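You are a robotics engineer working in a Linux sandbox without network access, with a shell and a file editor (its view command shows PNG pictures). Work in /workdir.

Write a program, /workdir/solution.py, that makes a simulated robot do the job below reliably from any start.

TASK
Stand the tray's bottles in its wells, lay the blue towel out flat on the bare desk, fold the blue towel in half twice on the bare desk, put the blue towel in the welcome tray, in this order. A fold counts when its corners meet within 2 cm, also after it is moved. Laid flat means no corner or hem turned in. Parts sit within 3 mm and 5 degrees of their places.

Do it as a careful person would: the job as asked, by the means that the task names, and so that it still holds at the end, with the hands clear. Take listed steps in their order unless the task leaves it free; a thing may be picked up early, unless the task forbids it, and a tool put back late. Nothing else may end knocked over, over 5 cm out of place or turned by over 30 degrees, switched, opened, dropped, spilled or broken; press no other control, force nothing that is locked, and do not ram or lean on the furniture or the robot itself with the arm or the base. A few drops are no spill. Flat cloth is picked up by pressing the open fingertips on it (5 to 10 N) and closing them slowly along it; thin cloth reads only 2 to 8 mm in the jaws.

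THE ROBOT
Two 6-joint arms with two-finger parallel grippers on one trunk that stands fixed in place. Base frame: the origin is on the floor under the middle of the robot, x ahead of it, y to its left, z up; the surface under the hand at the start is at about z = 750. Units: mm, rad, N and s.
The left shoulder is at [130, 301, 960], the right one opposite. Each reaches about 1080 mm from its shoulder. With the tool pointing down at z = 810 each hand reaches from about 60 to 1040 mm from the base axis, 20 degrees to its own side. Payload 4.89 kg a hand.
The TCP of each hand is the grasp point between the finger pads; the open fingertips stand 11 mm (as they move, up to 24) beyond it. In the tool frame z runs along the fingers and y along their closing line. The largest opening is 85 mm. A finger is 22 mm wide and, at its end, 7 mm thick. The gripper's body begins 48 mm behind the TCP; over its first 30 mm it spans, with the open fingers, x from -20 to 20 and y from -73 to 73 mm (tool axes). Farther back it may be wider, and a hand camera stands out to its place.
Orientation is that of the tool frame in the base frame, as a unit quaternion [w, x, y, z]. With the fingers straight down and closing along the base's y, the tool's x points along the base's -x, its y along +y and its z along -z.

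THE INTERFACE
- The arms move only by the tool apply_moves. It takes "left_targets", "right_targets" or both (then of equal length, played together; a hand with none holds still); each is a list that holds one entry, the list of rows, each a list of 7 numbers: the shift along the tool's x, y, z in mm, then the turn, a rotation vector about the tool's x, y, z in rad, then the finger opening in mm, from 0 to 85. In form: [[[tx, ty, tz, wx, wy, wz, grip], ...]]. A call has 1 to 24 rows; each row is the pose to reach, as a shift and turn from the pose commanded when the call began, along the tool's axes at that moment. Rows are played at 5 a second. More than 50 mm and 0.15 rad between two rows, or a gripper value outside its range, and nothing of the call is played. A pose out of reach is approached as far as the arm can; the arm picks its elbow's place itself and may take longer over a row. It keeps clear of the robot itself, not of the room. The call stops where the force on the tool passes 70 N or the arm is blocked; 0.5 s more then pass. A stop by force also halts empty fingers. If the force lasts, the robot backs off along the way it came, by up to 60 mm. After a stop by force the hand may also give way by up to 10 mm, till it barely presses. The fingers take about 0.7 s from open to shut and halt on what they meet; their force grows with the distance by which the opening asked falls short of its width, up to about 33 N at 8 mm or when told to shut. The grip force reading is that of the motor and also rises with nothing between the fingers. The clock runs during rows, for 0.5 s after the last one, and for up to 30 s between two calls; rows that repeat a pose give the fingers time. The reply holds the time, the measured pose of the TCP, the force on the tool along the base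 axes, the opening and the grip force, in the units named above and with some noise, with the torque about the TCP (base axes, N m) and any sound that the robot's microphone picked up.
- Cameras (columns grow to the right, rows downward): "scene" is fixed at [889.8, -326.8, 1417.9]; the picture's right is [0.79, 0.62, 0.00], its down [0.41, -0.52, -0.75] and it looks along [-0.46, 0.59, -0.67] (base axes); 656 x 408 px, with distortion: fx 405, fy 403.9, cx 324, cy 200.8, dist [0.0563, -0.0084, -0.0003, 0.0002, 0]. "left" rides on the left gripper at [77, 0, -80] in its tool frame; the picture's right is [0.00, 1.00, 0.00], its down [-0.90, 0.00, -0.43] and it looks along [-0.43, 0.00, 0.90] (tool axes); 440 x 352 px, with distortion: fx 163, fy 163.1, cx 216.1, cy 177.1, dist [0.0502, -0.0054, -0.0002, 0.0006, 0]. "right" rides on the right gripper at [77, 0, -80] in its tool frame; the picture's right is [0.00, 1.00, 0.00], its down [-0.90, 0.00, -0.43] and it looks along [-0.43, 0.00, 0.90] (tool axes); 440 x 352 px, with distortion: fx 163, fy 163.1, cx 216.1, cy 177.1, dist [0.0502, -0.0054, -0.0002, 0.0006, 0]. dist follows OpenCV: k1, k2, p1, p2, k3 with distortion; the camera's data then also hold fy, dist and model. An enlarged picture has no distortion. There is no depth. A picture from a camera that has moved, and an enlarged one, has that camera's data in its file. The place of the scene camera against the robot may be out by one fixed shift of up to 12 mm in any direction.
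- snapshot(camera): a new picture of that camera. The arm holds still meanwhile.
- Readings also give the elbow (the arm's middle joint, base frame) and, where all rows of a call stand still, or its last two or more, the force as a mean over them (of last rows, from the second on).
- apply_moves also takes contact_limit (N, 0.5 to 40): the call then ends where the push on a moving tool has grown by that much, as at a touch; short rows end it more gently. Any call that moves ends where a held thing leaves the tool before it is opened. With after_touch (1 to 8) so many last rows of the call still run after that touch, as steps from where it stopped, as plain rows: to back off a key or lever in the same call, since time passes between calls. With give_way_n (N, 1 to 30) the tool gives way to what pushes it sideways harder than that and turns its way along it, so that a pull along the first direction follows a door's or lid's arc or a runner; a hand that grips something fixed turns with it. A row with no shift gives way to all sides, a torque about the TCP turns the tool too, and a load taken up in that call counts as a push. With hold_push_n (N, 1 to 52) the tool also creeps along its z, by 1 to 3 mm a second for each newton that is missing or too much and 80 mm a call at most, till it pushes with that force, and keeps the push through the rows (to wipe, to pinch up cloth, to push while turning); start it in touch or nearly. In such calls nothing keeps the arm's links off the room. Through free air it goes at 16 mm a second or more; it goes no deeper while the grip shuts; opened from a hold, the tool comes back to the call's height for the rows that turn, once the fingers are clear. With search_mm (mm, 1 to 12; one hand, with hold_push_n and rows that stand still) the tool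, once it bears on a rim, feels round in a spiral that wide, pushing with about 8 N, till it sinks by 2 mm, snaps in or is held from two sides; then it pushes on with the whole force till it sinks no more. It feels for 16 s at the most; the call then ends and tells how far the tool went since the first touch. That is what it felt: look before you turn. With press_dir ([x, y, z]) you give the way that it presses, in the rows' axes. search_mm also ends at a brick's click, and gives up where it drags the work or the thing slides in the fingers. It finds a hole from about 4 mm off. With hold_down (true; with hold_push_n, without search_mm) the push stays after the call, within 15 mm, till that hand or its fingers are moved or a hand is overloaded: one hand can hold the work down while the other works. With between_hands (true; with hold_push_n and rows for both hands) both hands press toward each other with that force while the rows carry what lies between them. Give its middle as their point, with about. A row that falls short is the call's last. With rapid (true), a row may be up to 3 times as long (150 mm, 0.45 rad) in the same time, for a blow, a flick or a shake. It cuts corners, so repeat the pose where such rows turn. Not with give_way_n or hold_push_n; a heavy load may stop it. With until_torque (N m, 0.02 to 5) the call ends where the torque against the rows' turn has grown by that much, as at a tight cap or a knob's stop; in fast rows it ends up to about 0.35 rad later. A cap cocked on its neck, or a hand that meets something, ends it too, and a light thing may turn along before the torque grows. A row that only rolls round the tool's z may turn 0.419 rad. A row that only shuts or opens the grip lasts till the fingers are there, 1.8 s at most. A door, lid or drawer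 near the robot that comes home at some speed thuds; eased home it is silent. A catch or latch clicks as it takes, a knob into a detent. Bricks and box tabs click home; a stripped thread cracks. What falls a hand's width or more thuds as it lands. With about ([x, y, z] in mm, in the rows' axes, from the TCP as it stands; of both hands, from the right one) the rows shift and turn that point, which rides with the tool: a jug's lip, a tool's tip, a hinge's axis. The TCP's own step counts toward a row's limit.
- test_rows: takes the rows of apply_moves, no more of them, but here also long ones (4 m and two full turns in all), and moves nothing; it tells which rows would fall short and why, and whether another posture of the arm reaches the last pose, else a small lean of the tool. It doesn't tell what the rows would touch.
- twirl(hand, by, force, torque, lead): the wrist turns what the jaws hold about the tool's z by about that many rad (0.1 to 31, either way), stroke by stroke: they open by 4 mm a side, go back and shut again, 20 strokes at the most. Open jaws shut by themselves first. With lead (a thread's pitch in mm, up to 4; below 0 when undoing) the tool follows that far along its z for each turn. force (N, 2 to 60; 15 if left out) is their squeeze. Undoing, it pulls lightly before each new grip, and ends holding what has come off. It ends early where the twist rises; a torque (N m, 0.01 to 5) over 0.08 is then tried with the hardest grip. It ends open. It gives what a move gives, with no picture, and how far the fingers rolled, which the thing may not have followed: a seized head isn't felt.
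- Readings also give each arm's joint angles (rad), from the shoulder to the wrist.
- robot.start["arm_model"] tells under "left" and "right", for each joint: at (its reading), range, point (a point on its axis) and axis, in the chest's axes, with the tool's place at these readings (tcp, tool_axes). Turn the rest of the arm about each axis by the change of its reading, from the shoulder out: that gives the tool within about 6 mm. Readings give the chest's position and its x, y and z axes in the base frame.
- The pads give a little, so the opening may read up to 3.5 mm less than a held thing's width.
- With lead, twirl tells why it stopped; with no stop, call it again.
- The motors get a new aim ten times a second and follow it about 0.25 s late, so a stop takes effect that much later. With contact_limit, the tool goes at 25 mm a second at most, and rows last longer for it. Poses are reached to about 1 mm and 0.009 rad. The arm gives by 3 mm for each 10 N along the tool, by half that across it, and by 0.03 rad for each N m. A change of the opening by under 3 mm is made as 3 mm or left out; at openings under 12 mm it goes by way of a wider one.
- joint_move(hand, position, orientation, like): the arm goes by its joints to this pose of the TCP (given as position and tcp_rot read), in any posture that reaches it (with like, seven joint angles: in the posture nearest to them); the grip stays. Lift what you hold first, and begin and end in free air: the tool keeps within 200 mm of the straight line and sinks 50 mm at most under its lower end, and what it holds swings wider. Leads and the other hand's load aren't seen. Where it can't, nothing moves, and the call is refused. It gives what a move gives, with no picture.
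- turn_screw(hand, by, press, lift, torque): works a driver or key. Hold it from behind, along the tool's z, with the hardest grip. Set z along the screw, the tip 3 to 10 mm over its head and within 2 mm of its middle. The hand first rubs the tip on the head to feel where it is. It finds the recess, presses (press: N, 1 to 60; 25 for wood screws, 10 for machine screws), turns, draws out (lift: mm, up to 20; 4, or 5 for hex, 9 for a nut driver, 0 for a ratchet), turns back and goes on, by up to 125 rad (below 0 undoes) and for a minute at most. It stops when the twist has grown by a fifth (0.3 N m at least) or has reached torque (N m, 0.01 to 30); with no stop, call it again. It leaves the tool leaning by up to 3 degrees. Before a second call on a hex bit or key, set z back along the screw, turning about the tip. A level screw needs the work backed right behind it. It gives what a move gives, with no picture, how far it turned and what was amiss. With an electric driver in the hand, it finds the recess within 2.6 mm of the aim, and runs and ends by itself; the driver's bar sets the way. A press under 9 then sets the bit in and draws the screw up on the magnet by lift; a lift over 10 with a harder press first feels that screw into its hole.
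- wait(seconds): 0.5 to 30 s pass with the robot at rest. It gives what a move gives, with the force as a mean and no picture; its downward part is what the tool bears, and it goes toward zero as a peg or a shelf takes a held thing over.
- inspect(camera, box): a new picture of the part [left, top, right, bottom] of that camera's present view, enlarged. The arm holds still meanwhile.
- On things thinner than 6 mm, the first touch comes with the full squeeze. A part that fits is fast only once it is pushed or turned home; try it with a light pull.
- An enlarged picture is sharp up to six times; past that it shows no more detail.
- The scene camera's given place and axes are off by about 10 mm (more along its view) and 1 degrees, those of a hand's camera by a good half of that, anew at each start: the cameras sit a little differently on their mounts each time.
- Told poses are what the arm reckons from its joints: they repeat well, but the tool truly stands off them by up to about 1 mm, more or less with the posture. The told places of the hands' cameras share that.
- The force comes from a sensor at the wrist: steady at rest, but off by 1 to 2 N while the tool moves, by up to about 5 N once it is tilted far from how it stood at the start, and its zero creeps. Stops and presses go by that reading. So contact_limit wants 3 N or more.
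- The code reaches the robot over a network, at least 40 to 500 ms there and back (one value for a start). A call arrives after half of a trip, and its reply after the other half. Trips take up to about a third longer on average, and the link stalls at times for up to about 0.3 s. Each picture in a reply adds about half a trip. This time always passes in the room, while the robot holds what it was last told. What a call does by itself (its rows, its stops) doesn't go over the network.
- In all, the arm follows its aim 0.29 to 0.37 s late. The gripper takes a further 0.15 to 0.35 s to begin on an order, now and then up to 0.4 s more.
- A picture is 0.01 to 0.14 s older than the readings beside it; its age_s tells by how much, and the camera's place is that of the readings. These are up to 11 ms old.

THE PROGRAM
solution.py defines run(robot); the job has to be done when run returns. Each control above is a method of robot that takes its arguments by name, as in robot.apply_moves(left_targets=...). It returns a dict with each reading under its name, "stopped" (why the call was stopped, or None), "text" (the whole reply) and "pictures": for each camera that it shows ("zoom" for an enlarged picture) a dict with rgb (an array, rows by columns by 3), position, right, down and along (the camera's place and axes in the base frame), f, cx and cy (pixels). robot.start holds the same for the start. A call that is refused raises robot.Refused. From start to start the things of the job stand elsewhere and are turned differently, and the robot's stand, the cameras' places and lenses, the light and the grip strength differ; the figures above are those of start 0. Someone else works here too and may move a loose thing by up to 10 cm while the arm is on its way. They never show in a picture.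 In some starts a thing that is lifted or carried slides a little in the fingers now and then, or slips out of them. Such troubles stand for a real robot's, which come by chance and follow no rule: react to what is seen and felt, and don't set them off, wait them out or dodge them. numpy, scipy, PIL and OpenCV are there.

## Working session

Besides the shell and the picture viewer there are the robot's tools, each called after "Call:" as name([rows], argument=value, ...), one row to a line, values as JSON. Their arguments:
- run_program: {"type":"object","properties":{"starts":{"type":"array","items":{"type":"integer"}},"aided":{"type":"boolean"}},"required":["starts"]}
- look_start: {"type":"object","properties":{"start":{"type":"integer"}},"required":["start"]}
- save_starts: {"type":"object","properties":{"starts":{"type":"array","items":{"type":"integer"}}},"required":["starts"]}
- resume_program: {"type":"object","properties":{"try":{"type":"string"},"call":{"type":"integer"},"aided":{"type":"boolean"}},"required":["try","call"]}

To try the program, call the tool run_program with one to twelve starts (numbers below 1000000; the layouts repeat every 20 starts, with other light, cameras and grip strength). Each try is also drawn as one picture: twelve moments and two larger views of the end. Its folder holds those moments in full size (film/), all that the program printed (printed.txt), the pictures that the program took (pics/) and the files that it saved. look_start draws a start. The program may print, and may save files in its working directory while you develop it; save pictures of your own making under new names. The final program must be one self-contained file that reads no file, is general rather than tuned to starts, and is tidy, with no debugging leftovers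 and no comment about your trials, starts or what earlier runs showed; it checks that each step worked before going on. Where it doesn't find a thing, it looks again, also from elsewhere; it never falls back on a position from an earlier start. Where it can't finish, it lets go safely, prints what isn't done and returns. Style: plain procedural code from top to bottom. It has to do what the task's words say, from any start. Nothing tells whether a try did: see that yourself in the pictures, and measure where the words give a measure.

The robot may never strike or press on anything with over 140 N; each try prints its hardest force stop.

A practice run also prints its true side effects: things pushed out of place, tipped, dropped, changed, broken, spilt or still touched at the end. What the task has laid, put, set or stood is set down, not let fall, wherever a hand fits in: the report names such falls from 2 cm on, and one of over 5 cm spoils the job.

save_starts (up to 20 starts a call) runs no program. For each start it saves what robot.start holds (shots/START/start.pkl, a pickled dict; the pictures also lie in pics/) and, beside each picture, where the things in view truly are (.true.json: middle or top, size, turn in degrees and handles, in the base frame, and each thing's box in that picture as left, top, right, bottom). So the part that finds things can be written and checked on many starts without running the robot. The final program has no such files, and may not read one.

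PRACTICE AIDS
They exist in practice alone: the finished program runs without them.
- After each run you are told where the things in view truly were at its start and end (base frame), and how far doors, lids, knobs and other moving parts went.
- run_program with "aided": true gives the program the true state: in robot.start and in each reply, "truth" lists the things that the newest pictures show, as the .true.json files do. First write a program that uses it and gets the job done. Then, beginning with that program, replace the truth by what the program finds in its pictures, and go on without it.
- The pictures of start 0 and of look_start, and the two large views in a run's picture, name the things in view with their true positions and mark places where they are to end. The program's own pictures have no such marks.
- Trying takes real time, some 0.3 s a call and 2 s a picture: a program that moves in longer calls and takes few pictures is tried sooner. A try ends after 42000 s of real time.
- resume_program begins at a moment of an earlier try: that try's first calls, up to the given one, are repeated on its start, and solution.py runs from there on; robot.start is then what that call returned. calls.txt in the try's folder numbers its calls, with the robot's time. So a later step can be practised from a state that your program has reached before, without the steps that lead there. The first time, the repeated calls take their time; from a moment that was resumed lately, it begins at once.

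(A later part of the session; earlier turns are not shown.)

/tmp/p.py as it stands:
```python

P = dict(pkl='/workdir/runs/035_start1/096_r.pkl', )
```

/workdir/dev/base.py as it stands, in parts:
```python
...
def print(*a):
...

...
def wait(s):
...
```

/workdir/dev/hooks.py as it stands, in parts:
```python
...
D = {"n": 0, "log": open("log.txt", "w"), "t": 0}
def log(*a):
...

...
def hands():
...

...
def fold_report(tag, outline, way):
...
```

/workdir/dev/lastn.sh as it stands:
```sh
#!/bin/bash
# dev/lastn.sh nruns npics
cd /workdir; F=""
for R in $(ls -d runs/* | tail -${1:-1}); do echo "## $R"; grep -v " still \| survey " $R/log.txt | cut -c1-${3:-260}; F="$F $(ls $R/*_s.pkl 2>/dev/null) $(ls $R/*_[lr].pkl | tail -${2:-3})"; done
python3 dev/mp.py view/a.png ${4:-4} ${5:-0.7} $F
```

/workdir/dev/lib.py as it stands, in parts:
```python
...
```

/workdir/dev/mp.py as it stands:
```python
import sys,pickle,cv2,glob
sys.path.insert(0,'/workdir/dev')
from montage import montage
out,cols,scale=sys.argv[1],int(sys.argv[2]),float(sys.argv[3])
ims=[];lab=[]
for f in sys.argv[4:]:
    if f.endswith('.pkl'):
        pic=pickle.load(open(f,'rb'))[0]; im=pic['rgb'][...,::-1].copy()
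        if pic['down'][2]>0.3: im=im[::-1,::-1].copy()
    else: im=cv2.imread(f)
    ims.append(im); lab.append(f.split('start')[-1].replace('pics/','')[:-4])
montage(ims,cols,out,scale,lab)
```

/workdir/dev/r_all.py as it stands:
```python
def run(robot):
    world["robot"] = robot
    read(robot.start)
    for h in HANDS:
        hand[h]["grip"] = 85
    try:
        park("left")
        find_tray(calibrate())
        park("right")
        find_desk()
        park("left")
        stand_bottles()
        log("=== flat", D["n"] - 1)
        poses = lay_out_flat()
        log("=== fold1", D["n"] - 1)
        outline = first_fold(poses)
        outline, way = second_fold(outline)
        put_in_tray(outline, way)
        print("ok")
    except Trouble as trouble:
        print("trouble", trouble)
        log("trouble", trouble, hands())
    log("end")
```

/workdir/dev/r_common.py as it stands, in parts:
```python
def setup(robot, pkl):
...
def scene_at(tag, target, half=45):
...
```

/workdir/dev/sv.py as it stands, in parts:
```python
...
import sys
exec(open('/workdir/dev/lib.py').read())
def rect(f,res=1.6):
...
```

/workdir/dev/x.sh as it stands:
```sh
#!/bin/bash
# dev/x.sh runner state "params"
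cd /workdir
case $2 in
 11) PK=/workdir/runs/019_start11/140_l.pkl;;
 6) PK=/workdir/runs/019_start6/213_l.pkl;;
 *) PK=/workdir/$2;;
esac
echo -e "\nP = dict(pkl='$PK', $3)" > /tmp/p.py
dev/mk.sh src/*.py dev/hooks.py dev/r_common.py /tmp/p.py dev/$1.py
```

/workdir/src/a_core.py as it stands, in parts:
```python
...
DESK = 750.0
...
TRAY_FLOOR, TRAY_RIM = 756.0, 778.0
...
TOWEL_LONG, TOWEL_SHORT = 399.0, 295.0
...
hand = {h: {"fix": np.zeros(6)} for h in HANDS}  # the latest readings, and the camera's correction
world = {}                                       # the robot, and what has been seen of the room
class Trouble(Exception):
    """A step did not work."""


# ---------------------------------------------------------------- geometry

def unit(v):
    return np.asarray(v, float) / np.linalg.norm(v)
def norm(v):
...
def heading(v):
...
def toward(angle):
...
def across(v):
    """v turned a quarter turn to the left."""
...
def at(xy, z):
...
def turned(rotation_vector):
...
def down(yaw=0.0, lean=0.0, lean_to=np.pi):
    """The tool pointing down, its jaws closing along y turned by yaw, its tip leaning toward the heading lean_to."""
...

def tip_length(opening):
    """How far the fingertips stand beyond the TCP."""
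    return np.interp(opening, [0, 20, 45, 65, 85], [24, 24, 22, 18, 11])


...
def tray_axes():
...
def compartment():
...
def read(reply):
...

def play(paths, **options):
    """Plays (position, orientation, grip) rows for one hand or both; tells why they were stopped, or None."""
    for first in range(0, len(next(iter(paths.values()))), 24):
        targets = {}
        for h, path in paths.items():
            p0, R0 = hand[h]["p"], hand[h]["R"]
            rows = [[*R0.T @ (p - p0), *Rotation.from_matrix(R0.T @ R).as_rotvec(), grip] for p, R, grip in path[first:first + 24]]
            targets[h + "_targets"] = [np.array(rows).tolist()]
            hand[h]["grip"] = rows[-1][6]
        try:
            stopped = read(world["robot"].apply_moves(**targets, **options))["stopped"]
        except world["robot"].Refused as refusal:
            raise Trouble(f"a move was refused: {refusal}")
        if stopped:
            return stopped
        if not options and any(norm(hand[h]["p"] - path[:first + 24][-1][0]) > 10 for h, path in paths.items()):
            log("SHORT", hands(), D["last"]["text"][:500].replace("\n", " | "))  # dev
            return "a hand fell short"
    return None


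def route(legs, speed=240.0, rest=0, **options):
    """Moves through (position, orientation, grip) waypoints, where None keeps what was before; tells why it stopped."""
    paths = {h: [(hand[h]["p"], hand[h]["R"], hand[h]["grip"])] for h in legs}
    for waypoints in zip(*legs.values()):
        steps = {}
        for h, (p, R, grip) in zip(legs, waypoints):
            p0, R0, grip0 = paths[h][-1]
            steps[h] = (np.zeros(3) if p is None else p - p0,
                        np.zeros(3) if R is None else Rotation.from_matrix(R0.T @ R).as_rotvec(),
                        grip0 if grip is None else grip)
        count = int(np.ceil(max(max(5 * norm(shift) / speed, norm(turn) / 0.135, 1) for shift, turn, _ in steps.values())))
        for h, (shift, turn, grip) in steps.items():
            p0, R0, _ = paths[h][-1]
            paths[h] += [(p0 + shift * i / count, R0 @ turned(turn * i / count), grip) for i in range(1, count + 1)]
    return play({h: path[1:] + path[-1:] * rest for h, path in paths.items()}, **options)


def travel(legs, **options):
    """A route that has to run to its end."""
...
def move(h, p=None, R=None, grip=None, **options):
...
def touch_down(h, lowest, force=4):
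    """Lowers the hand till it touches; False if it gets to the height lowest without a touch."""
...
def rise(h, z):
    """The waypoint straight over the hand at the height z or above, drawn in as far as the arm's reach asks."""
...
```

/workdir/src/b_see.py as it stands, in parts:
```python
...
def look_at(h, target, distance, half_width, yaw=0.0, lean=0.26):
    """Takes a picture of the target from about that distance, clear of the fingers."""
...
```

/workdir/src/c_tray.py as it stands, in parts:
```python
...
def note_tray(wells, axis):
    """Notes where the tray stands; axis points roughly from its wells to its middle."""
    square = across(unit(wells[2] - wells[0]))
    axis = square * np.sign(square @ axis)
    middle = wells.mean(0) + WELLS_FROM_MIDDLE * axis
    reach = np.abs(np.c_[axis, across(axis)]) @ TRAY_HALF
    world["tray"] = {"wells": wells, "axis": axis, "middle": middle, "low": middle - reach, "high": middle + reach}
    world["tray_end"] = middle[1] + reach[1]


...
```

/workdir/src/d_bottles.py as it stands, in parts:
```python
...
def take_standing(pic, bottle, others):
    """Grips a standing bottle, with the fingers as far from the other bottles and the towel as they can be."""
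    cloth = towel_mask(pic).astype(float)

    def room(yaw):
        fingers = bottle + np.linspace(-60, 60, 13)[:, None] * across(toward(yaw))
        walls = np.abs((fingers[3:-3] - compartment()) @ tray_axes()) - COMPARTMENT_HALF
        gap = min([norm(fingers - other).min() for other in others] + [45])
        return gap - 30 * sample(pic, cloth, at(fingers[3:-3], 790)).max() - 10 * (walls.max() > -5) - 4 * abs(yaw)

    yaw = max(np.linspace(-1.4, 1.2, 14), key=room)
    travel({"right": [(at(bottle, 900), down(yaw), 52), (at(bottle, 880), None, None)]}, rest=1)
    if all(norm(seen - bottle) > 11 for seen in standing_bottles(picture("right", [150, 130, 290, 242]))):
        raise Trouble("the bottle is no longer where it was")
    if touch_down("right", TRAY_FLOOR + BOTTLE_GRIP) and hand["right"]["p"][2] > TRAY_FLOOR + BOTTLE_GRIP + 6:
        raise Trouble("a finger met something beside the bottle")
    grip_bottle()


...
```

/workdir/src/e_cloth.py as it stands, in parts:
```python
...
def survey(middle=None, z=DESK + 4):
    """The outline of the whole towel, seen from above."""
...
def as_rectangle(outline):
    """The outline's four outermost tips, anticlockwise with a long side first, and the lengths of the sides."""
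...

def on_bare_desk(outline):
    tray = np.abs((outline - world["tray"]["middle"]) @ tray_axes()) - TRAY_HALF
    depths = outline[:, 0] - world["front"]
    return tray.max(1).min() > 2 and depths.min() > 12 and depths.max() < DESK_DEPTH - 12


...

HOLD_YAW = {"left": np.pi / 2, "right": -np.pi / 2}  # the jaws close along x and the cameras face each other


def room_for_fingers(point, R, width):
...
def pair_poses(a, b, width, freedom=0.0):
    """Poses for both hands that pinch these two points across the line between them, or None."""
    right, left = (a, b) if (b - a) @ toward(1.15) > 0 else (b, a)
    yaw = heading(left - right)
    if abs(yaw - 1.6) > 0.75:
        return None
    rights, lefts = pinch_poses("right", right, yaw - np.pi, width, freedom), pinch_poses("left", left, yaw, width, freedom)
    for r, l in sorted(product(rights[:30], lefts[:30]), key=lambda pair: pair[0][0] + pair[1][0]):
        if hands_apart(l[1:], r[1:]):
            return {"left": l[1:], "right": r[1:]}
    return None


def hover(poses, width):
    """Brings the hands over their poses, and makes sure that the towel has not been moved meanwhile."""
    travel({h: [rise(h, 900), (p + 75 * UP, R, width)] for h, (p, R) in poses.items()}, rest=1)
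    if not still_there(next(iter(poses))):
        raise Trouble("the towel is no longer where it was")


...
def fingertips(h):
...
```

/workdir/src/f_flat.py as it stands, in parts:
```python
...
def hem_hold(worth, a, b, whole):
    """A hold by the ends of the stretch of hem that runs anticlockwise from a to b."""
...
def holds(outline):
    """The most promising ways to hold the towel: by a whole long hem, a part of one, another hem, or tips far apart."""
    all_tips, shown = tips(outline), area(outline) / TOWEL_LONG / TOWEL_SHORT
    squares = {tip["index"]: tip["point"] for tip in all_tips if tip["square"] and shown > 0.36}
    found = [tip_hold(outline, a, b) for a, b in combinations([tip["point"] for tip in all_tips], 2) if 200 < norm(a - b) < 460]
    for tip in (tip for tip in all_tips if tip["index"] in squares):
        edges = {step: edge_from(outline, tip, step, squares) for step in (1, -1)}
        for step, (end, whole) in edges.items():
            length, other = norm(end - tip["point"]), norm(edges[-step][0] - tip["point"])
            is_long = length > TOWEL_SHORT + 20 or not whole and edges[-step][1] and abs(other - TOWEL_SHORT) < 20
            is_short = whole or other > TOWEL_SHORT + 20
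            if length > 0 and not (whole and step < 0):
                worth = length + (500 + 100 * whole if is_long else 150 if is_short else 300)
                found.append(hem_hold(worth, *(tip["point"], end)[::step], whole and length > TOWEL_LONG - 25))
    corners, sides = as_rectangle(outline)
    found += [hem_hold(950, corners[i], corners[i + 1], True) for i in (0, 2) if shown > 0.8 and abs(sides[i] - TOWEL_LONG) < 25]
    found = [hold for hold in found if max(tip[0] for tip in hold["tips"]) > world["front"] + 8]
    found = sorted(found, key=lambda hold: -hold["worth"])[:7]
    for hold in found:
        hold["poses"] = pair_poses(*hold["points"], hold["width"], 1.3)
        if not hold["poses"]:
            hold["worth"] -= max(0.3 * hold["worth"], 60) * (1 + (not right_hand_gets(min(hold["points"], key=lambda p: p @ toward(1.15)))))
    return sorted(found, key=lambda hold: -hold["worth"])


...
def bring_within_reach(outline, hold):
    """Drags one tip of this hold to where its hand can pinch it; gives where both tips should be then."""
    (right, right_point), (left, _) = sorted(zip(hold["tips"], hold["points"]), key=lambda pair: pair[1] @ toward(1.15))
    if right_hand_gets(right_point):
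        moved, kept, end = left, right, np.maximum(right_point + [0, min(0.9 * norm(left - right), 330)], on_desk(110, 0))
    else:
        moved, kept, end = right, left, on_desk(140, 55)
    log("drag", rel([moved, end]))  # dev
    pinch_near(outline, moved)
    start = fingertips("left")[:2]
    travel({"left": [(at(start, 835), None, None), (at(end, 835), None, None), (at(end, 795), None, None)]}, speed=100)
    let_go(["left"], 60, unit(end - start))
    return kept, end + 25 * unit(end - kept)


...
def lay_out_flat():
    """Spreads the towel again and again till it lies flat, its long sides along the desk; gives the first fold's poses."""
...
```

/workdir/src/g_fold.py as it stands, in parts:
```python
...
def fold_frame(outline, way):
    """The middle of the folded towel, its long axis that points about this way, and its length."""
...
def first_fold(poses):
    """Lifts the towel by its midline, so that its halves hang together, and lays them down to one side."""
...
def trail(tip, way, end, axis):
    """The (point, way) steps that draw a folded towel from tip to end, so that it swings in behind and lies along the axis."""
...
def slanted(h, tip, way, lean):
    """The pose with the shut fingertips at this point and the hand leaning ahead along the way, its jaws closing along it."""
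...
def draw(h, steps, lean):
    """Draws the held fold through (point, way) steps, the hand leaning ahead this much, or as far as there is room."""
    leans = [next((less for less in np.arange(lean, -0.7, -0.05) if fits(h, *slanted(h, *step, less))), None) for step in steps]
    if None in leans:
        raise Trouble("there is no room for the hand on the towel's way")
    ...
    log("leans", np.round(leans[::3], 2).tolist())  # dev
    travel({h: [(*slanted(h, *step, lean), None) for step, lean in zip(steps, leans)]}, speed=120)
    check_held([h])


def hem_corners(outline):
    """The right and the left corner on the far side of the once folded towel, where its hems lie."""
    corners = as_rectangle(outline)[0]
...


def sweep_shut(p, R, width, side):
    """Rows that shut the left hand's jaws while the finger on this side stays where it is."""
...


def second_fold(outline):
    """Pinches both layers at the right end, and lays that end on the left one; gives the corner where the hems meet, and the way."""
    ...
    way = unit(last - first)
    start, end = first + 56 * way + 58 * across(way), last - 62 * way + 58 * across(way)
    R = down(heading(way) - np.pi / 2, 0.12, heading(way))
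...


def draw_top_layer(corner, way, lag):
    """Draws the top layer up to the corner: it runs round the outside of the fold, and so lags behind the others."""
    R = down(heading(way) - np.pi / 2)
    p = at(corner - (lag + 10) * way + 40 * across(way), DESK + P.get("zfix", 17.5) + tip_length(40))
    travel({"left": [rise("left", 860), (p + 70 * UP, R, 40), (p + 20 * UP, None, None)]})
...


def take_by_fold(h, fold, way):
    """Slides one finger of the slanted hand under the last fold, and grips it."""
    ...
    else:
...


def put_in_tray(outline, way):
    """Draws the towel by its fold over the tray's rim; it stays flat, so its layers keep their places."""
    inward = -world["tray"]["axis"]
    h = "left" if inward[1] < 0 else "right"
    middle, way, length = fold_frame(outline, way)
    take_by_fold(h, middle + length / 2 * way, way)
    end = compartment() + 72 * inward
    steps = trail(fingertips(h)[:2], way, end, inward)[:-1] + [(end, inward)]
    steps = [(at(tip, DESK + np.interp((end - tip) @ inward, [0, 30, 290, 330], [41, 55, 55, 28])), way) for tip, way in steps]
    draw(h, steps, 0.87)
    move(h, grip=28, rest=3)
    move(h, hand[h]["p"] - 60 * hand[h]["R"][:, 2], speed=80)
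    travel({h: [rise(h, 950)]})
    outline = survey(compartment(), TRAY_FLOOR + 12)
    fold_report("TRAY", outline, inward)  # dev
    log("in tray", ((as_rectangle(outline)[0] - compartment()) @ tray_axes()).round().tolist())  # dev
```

```bash
cd /workdir; cp -r src dev/src_051; python3 - <<'E'
import re
def sub(f,a,b,n=1):
    s=open(f).read(); assert s.count(a)>=1,(f,a); open(f,'w').write(s.replace(a,b))
sub('src/a_core.py','''        if not options and any(norm(hand[h]["p"] - path[:first + 24][-1][0]) > 10 for h, path in paths.items()):
            log("SHORT", hands(), D["last"]["text"][:500].replace("\\n", " | "))  # dev
            return "a hand fell short"
    return None
''','''        if not options and not arrived({h: path[:first + 24][-1][0] for h, path in paths.items()}):
            log("SHORT", hands(), D["last"]["text"][:500].replace("\\n", " | "))  # dev
            return "a hand fell short"
    return None
''')
sub('src/a_core.py','''def play(paths''','''def arrived(goals):
    """Whether the hands are at these points; one that lags is given a moment more."""
    if any(norm(hand[h]["p"] - goal) > 4 for h, goal in goals.items()):
        log("lag", [round(norm(hand[h]["p"] - goal)) for h, goal in goals.items()])  # dev
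        read(world["robot"].wait(seconds=0.6))
    return all(norm(hand[h]["p"] - goal) < 10 for h, goal in goals.items())


def play(paths''')
sub('src/a_core.py','''    """A step did not work."""
''','''    """A step did not work."""


class Moved(Trouble):
    """A thing is no longer where it was seen."""
''')
sub('src/c_tray.py','''    world["tray_end"] = middle[1] + reach[1]
''','''    world["tray_end"] = max(middle[1] + reach[1], wells[:, 1].max() + 78)
''')
sub('src/e_cloth.py','raise Trouble("the towel is no longer','raise Moved("the towel is no longer')
sub('src/d_bottles.py','raise Trouble("the bottle is no longer','raise Moved("the bottle is no longer')
sub('src/e_cloth.py','''    if abs(yaw - 1.6) > 0.75:''','''    if abs(yaw - 1.6) > 0.75 or norm(a - b) < LEAST_SPAN:''')
sub('src/e_cloth.py','''cameras face each other
''','''cameras face each other
LEAST_SPAN = 185.0                                   # which keeps the cameras apart
''')
sub('src/f_flat.py','''    found = [hold for hold in found if max(tip[0] for tip in hold["tips"]) > world["front"] + 8]
''','''    if shown < 0.58 and np.abs(sides[::2] - TOWEL_LONG).max() < 25:
        found.append(hem_hold(1300, *far_corners(outline), True))
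    found = [hold for hold in found if max(tip[0] for tip in hold["tips"]) > world["front"] + 8 and norm(np.subtract(*hold["points"])) > LEAST_SPAN]
''')
sub('src/f_flat.py','min(0.9 * norm(left - right), 330)','np.clip(0.9 * norm(left - right), 270, 330)')
s=open('src/g_fold.py').read()
a=s.index('def hem_corners'); b=s.index('def sweep_shut')
s=s[:a]+s[b:]
s=s.replace('hem_corners','far_corners')
open('src/g_fold.py','w').write(s)
sub('src/e_cloth.py','''def on_bare_desk''','''def far_corners(outline):
    """The right and the left end of the outline's far long side."""
    corners = as_rectangle(outline)[0]
    return corners[:2] if corners[1, 1] > corners[0, 1] else corners[2:]


def on_bare_desk''')
sub('src/g_fold.py','last - 62 * way + 58 * across(way)','last - 60 * way + 54 * across(way)')
sub('src/g_fold.py','P.get("zfix", 17.5)','17.5')
sub('src/g_fold.py','''def take_by_fold''','''def pat(point):
    """Presses the loose layers down."""
    travel({"left": [rise("left", 840), (at(point, 840), down(), 0), (at(point, 820), None, None)]})
    touch_down("left", DESK + 20, 12)


def look_at_corner(corner, way, z, yaw):
    """A picture from outside a corner of the folded towel, in which each layer's hem shows as a grey strip."""
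    return look_at("left", at(corner - 15 * way - [15, 0], z), 190, 55, yaw, -0.28)


def take_by_fold''')
s=open('src/g_fold.py').read()
a=s.index('def put_in_tray')
s=s[:a]+'''def put_in_tray(outline, way):
    """Draws the towel by its fold over the tray's rim, and over the bottles if they stand at that end."""
    axis = world["tray"]["axis"]
    inward = -axis * np.sign(axis[1])
    heights = ([0, 30, 110, 190, 290, 400], [41, 55, 62, 112, 112, 40]) if inward @ axis > 0 else ([0, 30, 290, 330], [41, 55, 55, 28])
    middle, way, length = fold_frame(outline, way)
    h = "left"
    take_by_fold(h, middle + length / 2 * way, way)
    end = compartment() + 72 * inward
    steps = trail(fingertips(h)[:2], way, end, inward)[:-1] + [(end, inward)]
    draw(h, [(at(tip, DESK + np.interp((end - tip) @ inward, *heights)), way) for tip, way in steps], 0.87)
    move(h, grip=28, rest=3)
    move(h, hand[h]["p"] - 60 * hand[h]["R"][:, 2], speed=80)
    travel({h: [rise(h, 950)]})
    outline = survey(compartment(), TRAY_FLOOR + 12)
    fold_report("TRAY", outline, inward)  # dev
    log("in tray", ((as_rectangle(outline)[0] - compartment()) @ tray_axes()).round().tolist())  # dev
    return outline, -inward
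'''
open('src/g_fold.py','w').write(s)
E
cat > dev/folds.py <<'E'

def cview(tag, corner, way, z, yaw):
    look_at_corner(corner, way, z, yaw)
    log("CV", tag, D["n"] - 1, *np.round(corner, 1), *np.round(way, 4), z)

def folds(poses):
    outline = first_fold(poses)
    first, last = far_corners(outline)
    way = unit(last - first)
    cview("f1r", first, -way, DESK + 8, 2.2)
    cview("f1l", last, way, DESK + 8, -2.0)
    corner, way = second_fold(outline)
    cview("f2", corner, way, DESK + 20, -2.0)
    draw_top_layer(corner, way, 21)
    pat(corner - 15 * way + 22 * across(way))
    cview("fix", corner, way, DESK + 20, -2.0)
    outline = survey(corner - 100 * way + 75 * across(way), DESK + 12)
    fold_report("PATTED", outline, -way)
    outline, way = put_in_tray(outline, -way)
    cview("tray", outline[np.argmax(outline @ (way - across(way)))], way, DESK + 26, -2.0)
E
cat > dev/r_g.py <<'E'

def run(robot):
    setup(robot, P["pkl"])
    note_tray(world["tray"]["wells"], world["tray"]["axis"])
    globals().update({k: v for k, v in P.items() if k.isupper()})
    try:
        folds(lay_out_flat())
    except Trouble as trouble:
        log("trouble", trouble, hands())
E
python3 - <<'E'
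s=open('/workdir/dev/r_all.py').read()
a=s.index('        outline = first_fold'); b=s.index('        print("ok")')
open('/workdir/dev/r_all.py','w').write(s[:a]+'        folds(poses)\n'+s[b:])
E
sed -i 's#dev/r_common.py /tmp/p.py#dev/r_common.py dev/folds.py /tmp/p.py#' dev/x.sh
dev/x.sh r_g runs/035_start18/287_l.pkl ""
```

```text
built
```

Call:
resume_program(try="035_start18", call=287, aided=true)

```text
start 18: the program ran to its end; ended at 657 s after 23 calls; force stops 0; side effects: none; picture: runs/052_start18/film.png
truly, at the start (base frame, mm): welcome tray middle [558.0, -6.0, 764.0], turned 93.0 degrees; mouthwash bottle middle [583.0, -110.0, 798.0], turned 93.0 degrees; mouthwash bottle middle [534.0, -40.0, 798.0], turned 93.0 degrees; mouthwash bottle middle [571.0, 34.0, 798.0], turned 93.0 degrees; blue towel middle [585.0, 377.0, 771.0], its own corners [[588.0, 424.0, 753.0], [656.0, 312.0, 753.0], [591.0, 261.0, 754.0], [476.0, 460.0, 753.0]], 28% lying open; bare desk top [615.0, 194.0, 750.0], turned -90.0 degrees; welcome tray top [559.0, -39.0, 756.0], turned 93.0 degrees
truly, at the end (base frame, mm): welcome tray middle [557.0, -7.0, 764.0], turned 93.0 degrees; mouthwash bottle middle [485.0, 121.0, 798.0], turned 104.0 degrees; mouthwash bottle middle [549.0, 125.0, 798.0], turned 106.0 degrees; mouthwash bottle middle [613.0, 129.0, 798.0], turned 83.0 degrees; blue towel middle [532.0, 428.0, 756.0], its own corners [[590.0, 629.0, 753.0], [595.0, 233.0, 753.0], [590.0, 226.0, 756.0], [601.0, 624.0, 756.0]], 50% lying open; bare desk top [615.0, 194.0, 750.0], turned -90.0 degrees; welcome tray top [559.0, -40.0, 756.0], turned 93.0 degrees
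```

```bash
cd /workdir; dev/lastn.sh 1 14 230 5 0.7
```

```text
## runs/052_start18
604 flat? [394. 292. 388. 294.] 9 0.966
618 pinch l[191,359,781]o=4.5 r[199,5,799]o=36.0
626 pinch l[191,359,781]o=4.5 r[198,5,781]o=3.8
648 FOLD1 call 19 len 396 widths [146, 147, 147] sides [396, 141, 390, 138] area 0.487 top-bottom [-7, 5] [-5, -11] z [3, 3, 6, 6]
653 CV f1r 21 591.5 229.8 -0.0196 -0.9998 758.0
656 lag [157]
657 SHORT l[189,248,865]o=85.0 r[10,-807,1061]o=84.7 t: 657.3 | left_position: [581.9, 455.3, 865.2] | left_tcp_rot: [0.021, 0.983, 0.118, -0.138] | left_force: [0.5, 0.5, 1.3] | left_mean force: [0.93, 0.51, 1.32] | left_wrist_to
657 trouble a hand fell short l[189,248,865]o=85.0 r[10,-807,1061]o=84.7
```

View /workdir/view/a.png

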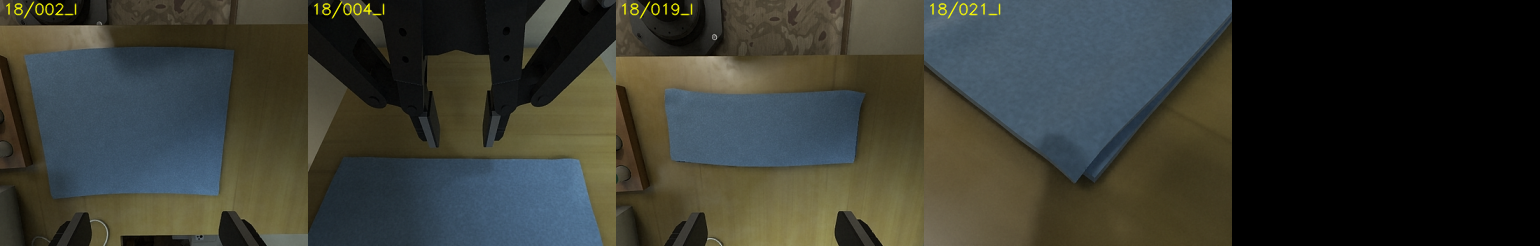

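```bash
cd /workdir; grep SHORT runs/052_start18/log.txt | cut -c230-600; cat > dev/sub.py <<'E'
def sub(f,a,b):
    f='/workdir/'+f; s=open(f).read(); assert s.count(a)>=1,(f,a); open(f,'w').write(s.replace(a,b))
def swap(f,start,end,new):
    f='/workdir/'+f; s=open(f).read(); a=s.index(start); b=s.index(end,a+1) if end else len(s); open(f,'w').write(s[:a]+new+s[b:])
E
python3 - <<'E'
exec(open('/workdir/dev/sub.py').read())
sub('src/a_core.py','''def tip_length(''','''def turn_between(first, last):
    """The rotation vector, in the tool's axes, between two orientations, by the way round that the wrist's stop leaves open."""
    turn = Rotation.from_matrix(first.T @ last).as_rotvec()
    yaws = [heading(-R[:2, 0] - across(R[:2, 1])) for R in (first, last)]
    return turn - 2 * np.pi * unit(turn) if abs(yaws[1] - yaws[0]) > 3 and turn[2] * (yaws[1] - yaws[0]) > 0 else turn


def tip_length(''')
sub('src/a_core.py','np.zeros(3) if R is None else Rotation.from_matrix(R0.T @ R).as_rotvec(),','np.zeros(3) if R is None else turn_between(R0, R),')
exec(open('/workdir/dev/lib.py').read())
for a,b in ((2.2,-2),(-2,2.2),(1.5,-1.55),(0,2),(1.6,-1.6)):
    R0,R1=down(a,-.28,a+np.pi),down(b,-.28,b+np.pi)
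    t=turn_between(R0,R1); print(t,[(R0@turned(t*k))[:,2].round(2).tolist() for k in (0,.25,.5,.75,1)], (R0@turned(t*.5))[:,0])
E
dev/x.sh r_g runs/035_start18/287_l.pkl ""
```

```text
orque: [0.0, 0.03, 0.0] | left_opening: 85.0 | left_gripper_force: 0.0 | left_joint angles: [-0.319, 0.382, 0.0, 1.812, 1.915, 1.585, 3.063] | left_elbow: [213.2, 462.8, 1354.0] | right_position: [403.3, -600.0, 1061.0] | right_tcp_rot: [-0.004, -0.003, 1.0, -0.001] | right_force: [-0.4, -0.3, 0.0] | right_mean force: [-0.6, -0.3, 0.06] | right_wrist
[1.2 0.  4. ] [[-0.16, 0.22, -0.96], [0.11, 0.25, -0.96], [0.27, 0.03, -0.96], [0.16, -0.22, -0.96], [-0.12, -0.25, -0.96]] [-1.  -0.1 -0.3]
[-1.2 -0.  -4. ] [[-0.12, -0.25, -0.96], [0.16, -0.22, -0.96], [0.27, 0.03, -0.96], [0.11, 0.25, -0.96], [-0.16, 0.22, -0.96]] [-1.  -0.1 -0.3]
[0.8 0.  2.9] [[0.02, 0.28, -0.96], [0.2, 0.19, -0.96], [0.28, -0.01, -0.96], [0.2, -0.2, -0.96], [0.01, -0.28, -0.96]] [-1.   0.  -0.3]
[-0.6  0.  -1.9] [[0.28, -0.0, -0.96], [0.24, 0.13, -0.96], [0.15, 0.23, -0.96], [0.02, 0.28, -0.96], [-0.12, 0.25, -0.96]] [-0.5 -0.8 -0.3]
[0.9 0.  3.1] [[-0.01, 0.28, -0.96], [0.19, 0.2, -0.96], [0.28, -0.0, -0.96], [0.19, -0.2, -0.96], [-0.01, -0.28, -0.96]] [-1.  -0.  -0.3]
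built
```

Call:
resume_program(try="035_start18", call=287, aided=true)

```text
start 18: the program ran to its end; ended at 746 s after 60 calls; force stops 0; side effects: none; picture: runs/053_start18/film.png
truly, at the start (base frame, mm): welcome tray middle [558.0, -6.0, 764.0], turned 93.0 degrees; mouthwash bottle middle [583.0, -110.0, 798.0], turned 93.0 degrees; mouthwash bottle middle [534.0, -40.0, 798.0], turned 93.0 degrees; mouthwash bottle middle [571.0, 34.0, 798.0], turned 93.0 degrees; blue towel middle [585.0, 377.0, 771.0], its own corners [[588.0, 424.0, 753.0], [656.0, 312.0, 753.0], [591.0, 261.0, 754.0], [476.0, 460.0, 753.0]], 28% lying open; bare desk top [615.0, 194.0, 750.0], turned -90.0 degrees; welcome tray top [559.0, -39.0, 756.0], turned 93.0 degrees
truly, at the end (base frame, mm): welcome tray middle [557.0, -7.0, 764.0], turned 93.0 degrees; mouthwash bottle middle [485.0, 121.0, 798.0], turned 104.0 degrees; mouthwash bottle middle [549.0, 126.0, 798.0], turned 106.0 degrees; mouthwash bottle middle [613.0, 129.0, 798.0], turned 83.0 degrees; blue towel middle [564.0, -32.0, 768.0], its own corners [[618.0, 82.0, 759.0], [641.0, 28.0, 779.0], [628.0, 60.0, 776.0], [628.0, 86.0, 763.0]], 28% lying open; bare desk top [615.0, 194.0, 750.0], turned -90.0 degrees; welcome tray top [559.0, -40.0, 756.0], turned 93.0 degrees; white box middle [812.0, -50.0, 825.0], turned -93.0 degrees
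```

```bash
cd /workdir; dev/lastn.sh 1 12 230 4 0.85
```

```text
## runs/053_start18
604 flat? [394. 291. 387. 294.] 9 0.965
618 pinch l[191,359,781]o=3.8 r[199,4,798]o=36.0
625 pinch l[191,360,781]o=3.8 r[199,5,780]o=3.5
646 FOLD1 call 19 len 395 widths [144, 149, 146] sides [398, 135, 396, 141] area 0.488 top-bottom [-6, 1] [-3, -14] z [3, 3, 3, 8]
651 CV f1r 21 594.4 227.1 -0.0113 -0.9999 758.0
660 CV f1l 24 599.0 625.4 0.0113 0.9999 758.0
672 pinch l[144,70,780]o=8.0 r[7,-808,1058]o=85.0
678 hold l[152,367,797]o=7.3 r[7,-808,1058]o=85.0
684 FOLD2 call 34 len 203 widths [150, 150, 150] sides [190, 141, 200, 140] area 0.250 along [-9, -6, -3, 18] across [-12, 2, 4, 5] XY 31 3D 39 z [3, 3, 19, 26]
689 CV f2 36 599.0 625.4 0.0113 0.9999 770.0
700 top layer l[165,371,791]o=2.8 r[7,-808,1058]o=85.0 [1.1, 0.6, 0.9]
716 CV fix 46 599.0 625.4 0.0113 0.9999 770.0
721 PATTED call 48 len 196 widths [150, 151, 152] sides [187, 140, 191, 142] area 0.244 along [-6, -3, 0, 10] across [-11, 3, 5, 4] XY 22 3D 30 z [3, 3, 18, 23]
732 fold gripped l[138,226,788]o=8.0 r[7,-808,1058]o=85.0 open 0.25 top 791 [[197,416,753],[215,394,773],[214,410,769],[212,413,753]] SPREAD 35
732 leans [0.87, 0.87, 0.87, 0.87, 0.65, 0.7, 0.87, 0.87, 0.87, 0.87, 0.87, 0.87]
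745 lag [44]
746 SHORT l[171,-348,819]o=27.6 r[7,-808,1058]o=85.0 t: 746.2 | left_position: [564.6, -141.2, 818.6] | left_tcp_rot: [-0.011, -0.029, 0.917, 0.399] | left_force: [0.4, 0.8, 0.7] | left_mean force: [0.29, 0.77, 0.52] | left_wrist_
746 trouble a hand fell short l[171,-348,819]o=27.6 r[7,-808,1058]o=85.0
```

View /workdir/view/a.png

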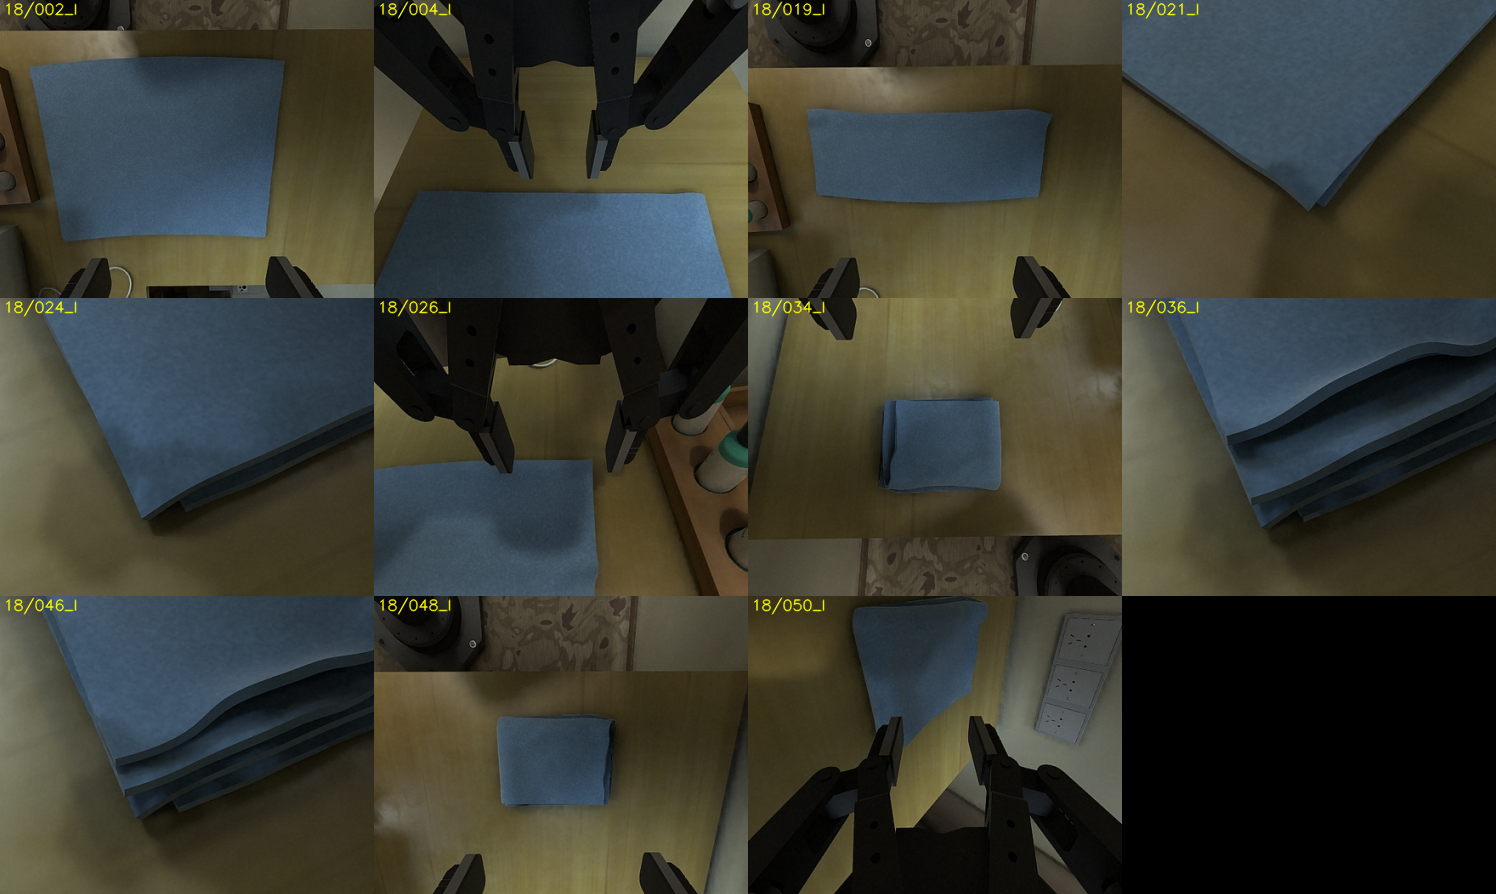

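```bash
cd /workdir; ls runs/053_start18/film; grep SHORT runs/053_start18/log.txt | cut -c230-600; python3 dev/mp.py view/a.png 2 1 $(ls runs/053_start18/film/*.* | grep -v json| tail -4)
```

```text
00_602s.png
01_602s.png
02_635s.png
03_635s.png
04_672s.png
05_672s.png
06_708s.png
07_708s.png
08_746s.png
09_746s.png
10_746s.png
11_746s.png
_torque: [-0.11, 0.02, 0.06] | left_opening: 27.6 | left_gripper_force: 0.0 | left_joint angles: [0.812, 1.447, 0.0, 0.035, 0.796, 2.063, 1.052] | left_elbow: [345.2, 109.1, 1011.9] | right_position: [400.5, -600.5, 1058.2] | right_tcp_rot: [-0.001, 0.001, 1.0, 0.003] | right_force: [0.2, -0.3, -0.4] | right_mean force: [-0.01, -0.47, -0.58] | right_
```

View /workdir/view/a.png

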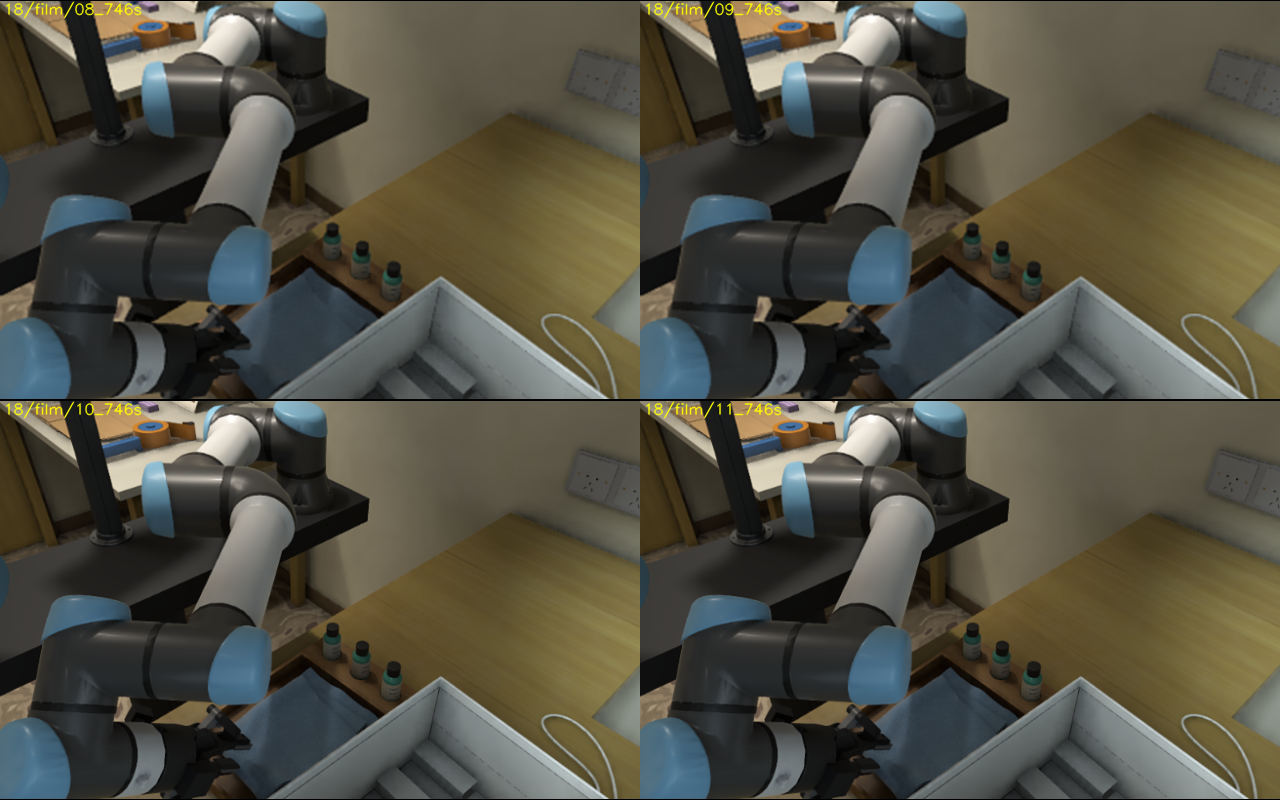

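```bash
cd /workdir; python3 - <<'E'
exec(open('/workdir/dev/sub.py').read())
sub('src/g_fold.py','([0, 30, 110, 190, 290, 400], [41, 55, 62, 112, 112, 40]) if','OVER if')
sub('src/g_fold.py','def put_in_tray','OVER = ([0, 15, 55, 290, 400], [41, 65, 135, 135, 40])\n\n\ndef put_in_tray')
sub('src/g_fold.py','''    move(h, hand[h]["p"] - 60 * hand[h]["R"][:, 2], speed=80)
''','''    move(h, *slanted(h, fingertips(h) - 60 * hand[h]["R"][:, 2], inward, min(np.arccos(-hand[h]["R"][2, 2]), 0.55)), speed=80)
''')
sub('src/g_fold.py','''    travel({h: [(*slanted(h, *step, lean), None) for step, lean in zip(steps, leans)]}, speed=120)
''','''    if P.get("watch"):  # dev
        n = len(steps)  # dev
        for a, b in zip((0, n - 12, n - 8, n - 6, n - 4, n - 2), (n - 12, n - 8, n - 6, n - 4, n - 2, n)):  # dev
            travel({h: [(*slanted(h, *step, lean), None) for step, lean in zip(steps[a:b], leans[a:b])]}, speed=120)  # dev
            scene_at("watch", at(world["tray"]["wells"][1] + 60 * world["tray"]["axis"], 810), 70)  # dev
        return  # dev
    travel({h: [(*slanted(h, *step, lean), None) for step, lean in zip(steps, leans)]}, speed=120)
''')
E
cat > dev/r_tr.py <<'E'

def run(robot):
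    setup(robot, P["pkl"])
    globals().update({k: v for k, v in P.items() if k.isupper()})
    try:
        outline, way = put_in_tray(world["outline"], toward(-np.pi / 2))
        cview("tray", outline[np.argmax(outline @ (way - across(way)))], way, DESK + 26, -2.0)
    except Trouble as trouble:
        log("trouble", trouble, hands())
E
grep -c . runs/053_start18/calls.txt; grep -n "72[01]\.[0-9] s" runs/053_start18/calls.txt; dev/x.sh r_tr runs/053_start18/050_l.pkl "watch=1"
```

```text
347
334:334 720.6 s apply_moves
335:335 720.9 s inspect
built
```

Call:
resume_program(try="053_start18", call=335, aided=true)

```text
start 18: the program ran to its end; ended at 761 s after 27 calls; force stops 0; side effects: none; picture: runs/054_start18/film.png
truly, at the start (base frame, mm): welcome tray middle [558.0, -6.0, 764.0], turned 93.0 degrees; mouthwash bottle middle [583.0, -110.0, 798.0], turned 93.0 degrees; mouthwash bottle middle [534.0, -40.0, 798.0], turned 93.0 degrees; mouthwash bottle middle [571.0, 34.0, 798.0], turned 93.0 degrees; blue towel middle [585.0, 377.0, 771.0], its own corners [[588.0, 424.0, 753.0], [656.0, 312.0, 753.0], [591.0, 261.0, 754.0], [476.0, 460.0, 753.0]], 28% lying open; bare desk top [615.0, 194.0, 750.0], turned -90.0 degrees; welcome tray top [559.0, -39.0, 756.0], turned 93.0 degrees
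truly, at the end (base frame, mm): welcome tray middle [557.0, -7.0, 764.0], turned 93.0 degrees; mouthwash bottle middle [485.0, 121.0, 798.0], turned 104.0 degrees; mouthwash bottle middle [550.0, 126.0, 798.0], turned 107.0 degrees; mouthwash bottle middle [614.0, 129.0, 798.0], turned 83.0 degrees; blue towel middle [563.0, -34.0, 768.0], its own corners [[624.0, 76.0, 759.0], [640.0, 20.0, 779.0], [631.0, 56.0, 774.0], [634.0, 83.0, 762.0]], 28% lying open; bare desk top [615.0, 194.0, 750.0], turned -90.0 degrees; welcome tray top [559.0, -40.0, 756.0], turned 93.0 degrees; white box middle [812.0, -50.0, 825.0], turned -93.0 degrees; thick USB cable middle [920.0, 166.0, 759.0]; battery charger cord middle [1021.0, 202.0, 761.0]
```

```bash
cd /workdir; dev/lastn.sh 1 2 230 4 0.62
```

```text
## runs/054_start18
732 fold gripped l[139,226,788]o=8.0 r[7,-808,1058]o=85.0 open 0.25 top 791 [[197,416,753],[214,394,773],[214,410,769],[212,413,753]] SPREAD 34
732 leans [0.87, 0.87, 0.87, 0.87, 0.8, 0.87, 0.87, 0.87, 0.87, 0.87, 0.87, 0.87]
738 watch l[159,-141,900]o=7.7 r[7,-808,1058]o=85.0 open 0.19 top 904 [[214,14,753],[235,-22,794],[229,-2,768],[228,12,753]] SPREAD 58
740 watch l[162,-205,900]o=7.7 r[7,-808,1058]o=85.0 open 0.22 top 901 [[225,-42,779],[241,-56,862],[234,-30,832],[236,-31,791]] PAIRS 40
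742 watch l[165,-236,901]o=7.7 r[7,-808,1058]o=85.0 open 0.16 top 902 [[234,-120,767],[247,-164,776],[240,-133,777],[243,-114,783]] SPREAD 51
744 watch l[167,-269,900]o=7.7 r[7,-808,1058]o=85.0 open 0.19 top 900 [[231,-125,759],[246,-173,781],[238,-141,773],[241,-119,774]] SPREAD 55
746 watch l[169,-301,867]o=7.7 r[7,-808,1058]o=85.0 open 0.23 top 867 [[231,-131,759],[247,-186,778],[238,-150,773],[241,-124,762]] SPREAD 64
748 watch l[171,-336,808]o=7.7 r[7,-808,1058]o=85.0 open 0.27 top 809 [[231,-131,759],[247,-187,779],[238,-151,774],[240,-124,762]] SPREAD 66
756 TRAY call 25 len 219 widths [147, 149, 145] sides [204, 130, 220, 148] area 0.267 along [-17, -24, 3, 39] across [-8, 2, -1, 7] XY 63 3D 66 z [9, 12, 24, 29]
756 in tray [[-118.0, -67.0], [86.0, -66.0], [104.0, 63.0], [-116.0, 81.0]]
761 CV tray 27 629.4 79.1 -0.0622 0.9981 776.0
```

View /workdir/view/a.png

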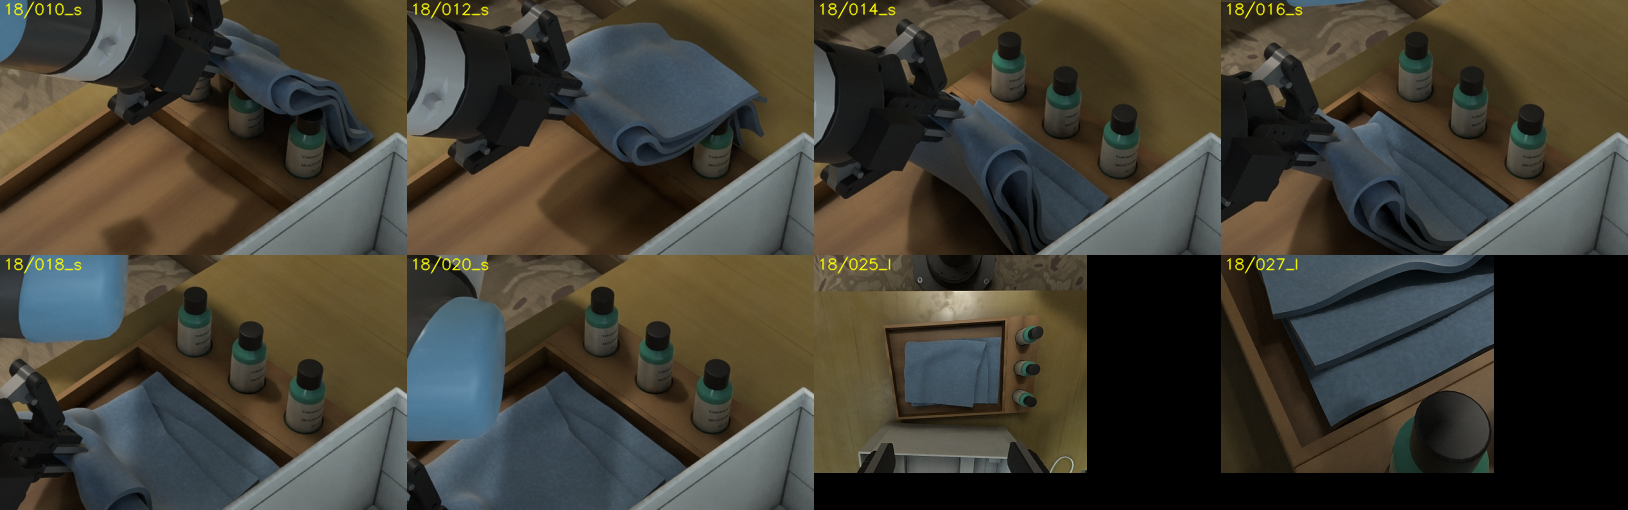

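```bash
cd /workdir; for r in $(grep -l "TRAY" runs/0[345]*/log.txt); do echo "## $r"; grep "FOLD2\|FIXED\|TRAY\|gripped" $r | cut -c1-220; done; python3 dev/mp.py view/a.png 3 1.2 runs/054_start18/0{10,12,14}_s.pkl
```

```text
## runs/035_start11/log.txt
362 FOLD2 call 157 len 207 widths [161, 152, 144] sides [183, 141, 203, 148] area 0.257 along [9, -3, -12, 6] across [14, 2, -15, -1] XY 36 3D 38 z [4, 11, 17, 17]
372 fold gripped l[198,160,787]o=7.6 r[57,-699,1064]o=85.2 open 0.26 top 789 [[195,363,767],[214,360,761],[229,352,755],[214,347,768]] SPREAD 38
387 TRAY call 171 len 205 widths [155, 150, 142] sides [189, 147, 178, 139] area 0.250 along [3, -3, 10, -10] across [12, 3, -1, -14] XY 30 3D 33 z [10, 17, 23, 24]
## runs/035_start18/log.txt
697 FOLD2 call 320 len 206 widths [159, 149, 144] sides [179, 134, 198, 157] area 0.251 along [10, -2, -11, 3] across [10, 8, -8, -9] XY 28 3D 29 z [3, 7, 13, 20]
710 fold gripped l[78,454,1080]o=85.0 r[223,-493,788]o=6.6 open 0.26 top 786 [[24,-426,763],[33,-410,757],[45,-408,753],[38,-427,770]] SPREAD 29
732 TRAY call 335 len 210 widths [161, 147, 143] sides [179, 128, 204, 158] area 0.255 along [12, -4, -10, 3] across [9, 8, -8, -9] XY 29 3D 29 z [11, 17, 18, 26]
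## runs/035_start6/log.txt
429 FOLD2 call 191 len 206 widths [162, 153, 144] sides [198, 156, 177, 141] area 0.256 along [9, -2, -10, 4] across [12, 8, -15, -5] XY 33 3D 35 z [3, 9, 14, 20]
440 fold gripped l[107,144,788]o=6.7 r[-91,-923,1056]o=85.1 open 0.27 top 787 [[181,339,764],[203,329,759],[207,318,753],[190,325,770]] SPREAD 35
452 TRAY call 204 len 208 widths [160, 152, 144] sides [203, 157, 180, 141] area 0.257 along [8, -3, -9, 4] across [11, 7, -14, -5] XY 30 3D 32 z [9, 15, 21, 26]
## runs/041_start11/log.txt
349 FOLD2 call 17 len 205 widths [145, 145, 149] sides [195, 142, 201, 145] area 0.246 along [2, 4, -9, 4] across [-5, 3, 3, -2] XY 14 3D 25 z [4, 9, 19, 29]
368 fold gripped l[141,243,788]o=8.4 r[58,-699,1064]o=85.2 open 0.25 top 792 [[203,423,754],[205,421,779],[210,434,768],[211,421,759]] SPREAD 25
382 TRAY call 35 len 203 widths [144, 120, 138] sides [178, 146, 185, 130] area 0.210 along [2, 2, -10, 6] across [-2, 5, 0, -3] XY 16 3D 26 z [9, 15, 25, 35]
## runs/042_start6/log.txt
422 FOLD2 call 17 len 208 widths [146, 145, 147] sides [182, 140, 206, 141] area 0.246 along [-3, -1, -14, 19] across [-2, 6, 1, -5] XY 34 3D 35 z [3, 8, 15, 26]
441 fold gripped l[142,228,787]o=11.1 r[-91,-923,1056]o=85.1 open 0.25 top 791 [[203,419,753],[199,397,776],[206,430,765],[211,417,758]] SPREAD 35
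455 TRAY call 35 len 205 widths [150, 147, 146] sides [188, 137, 204, 137] area 0.250 along [-9, -4, -8, 21] across [-2, 6, 0, -5] XY 30 3D 37 z [9, 15, 21, 31]
## runs/054_start18/log.txt
732 fold gripped l[139,226,788]o=8.0 r[7,-808,1058]o=85.0 open 0.25 top 791 [[197,416,753],[214,394,773],[214,410,769],[212,413,753]] SPREAD 34
756 TRAY call 25 len 219 widths [147, 149, 145] sides [204, 130, 220, 148] area 0.267 along [-17, -24, 3, 39] across [-8, 2, -1, 7] XY 63 3D 66 z [9, 12, 24, 29]
```

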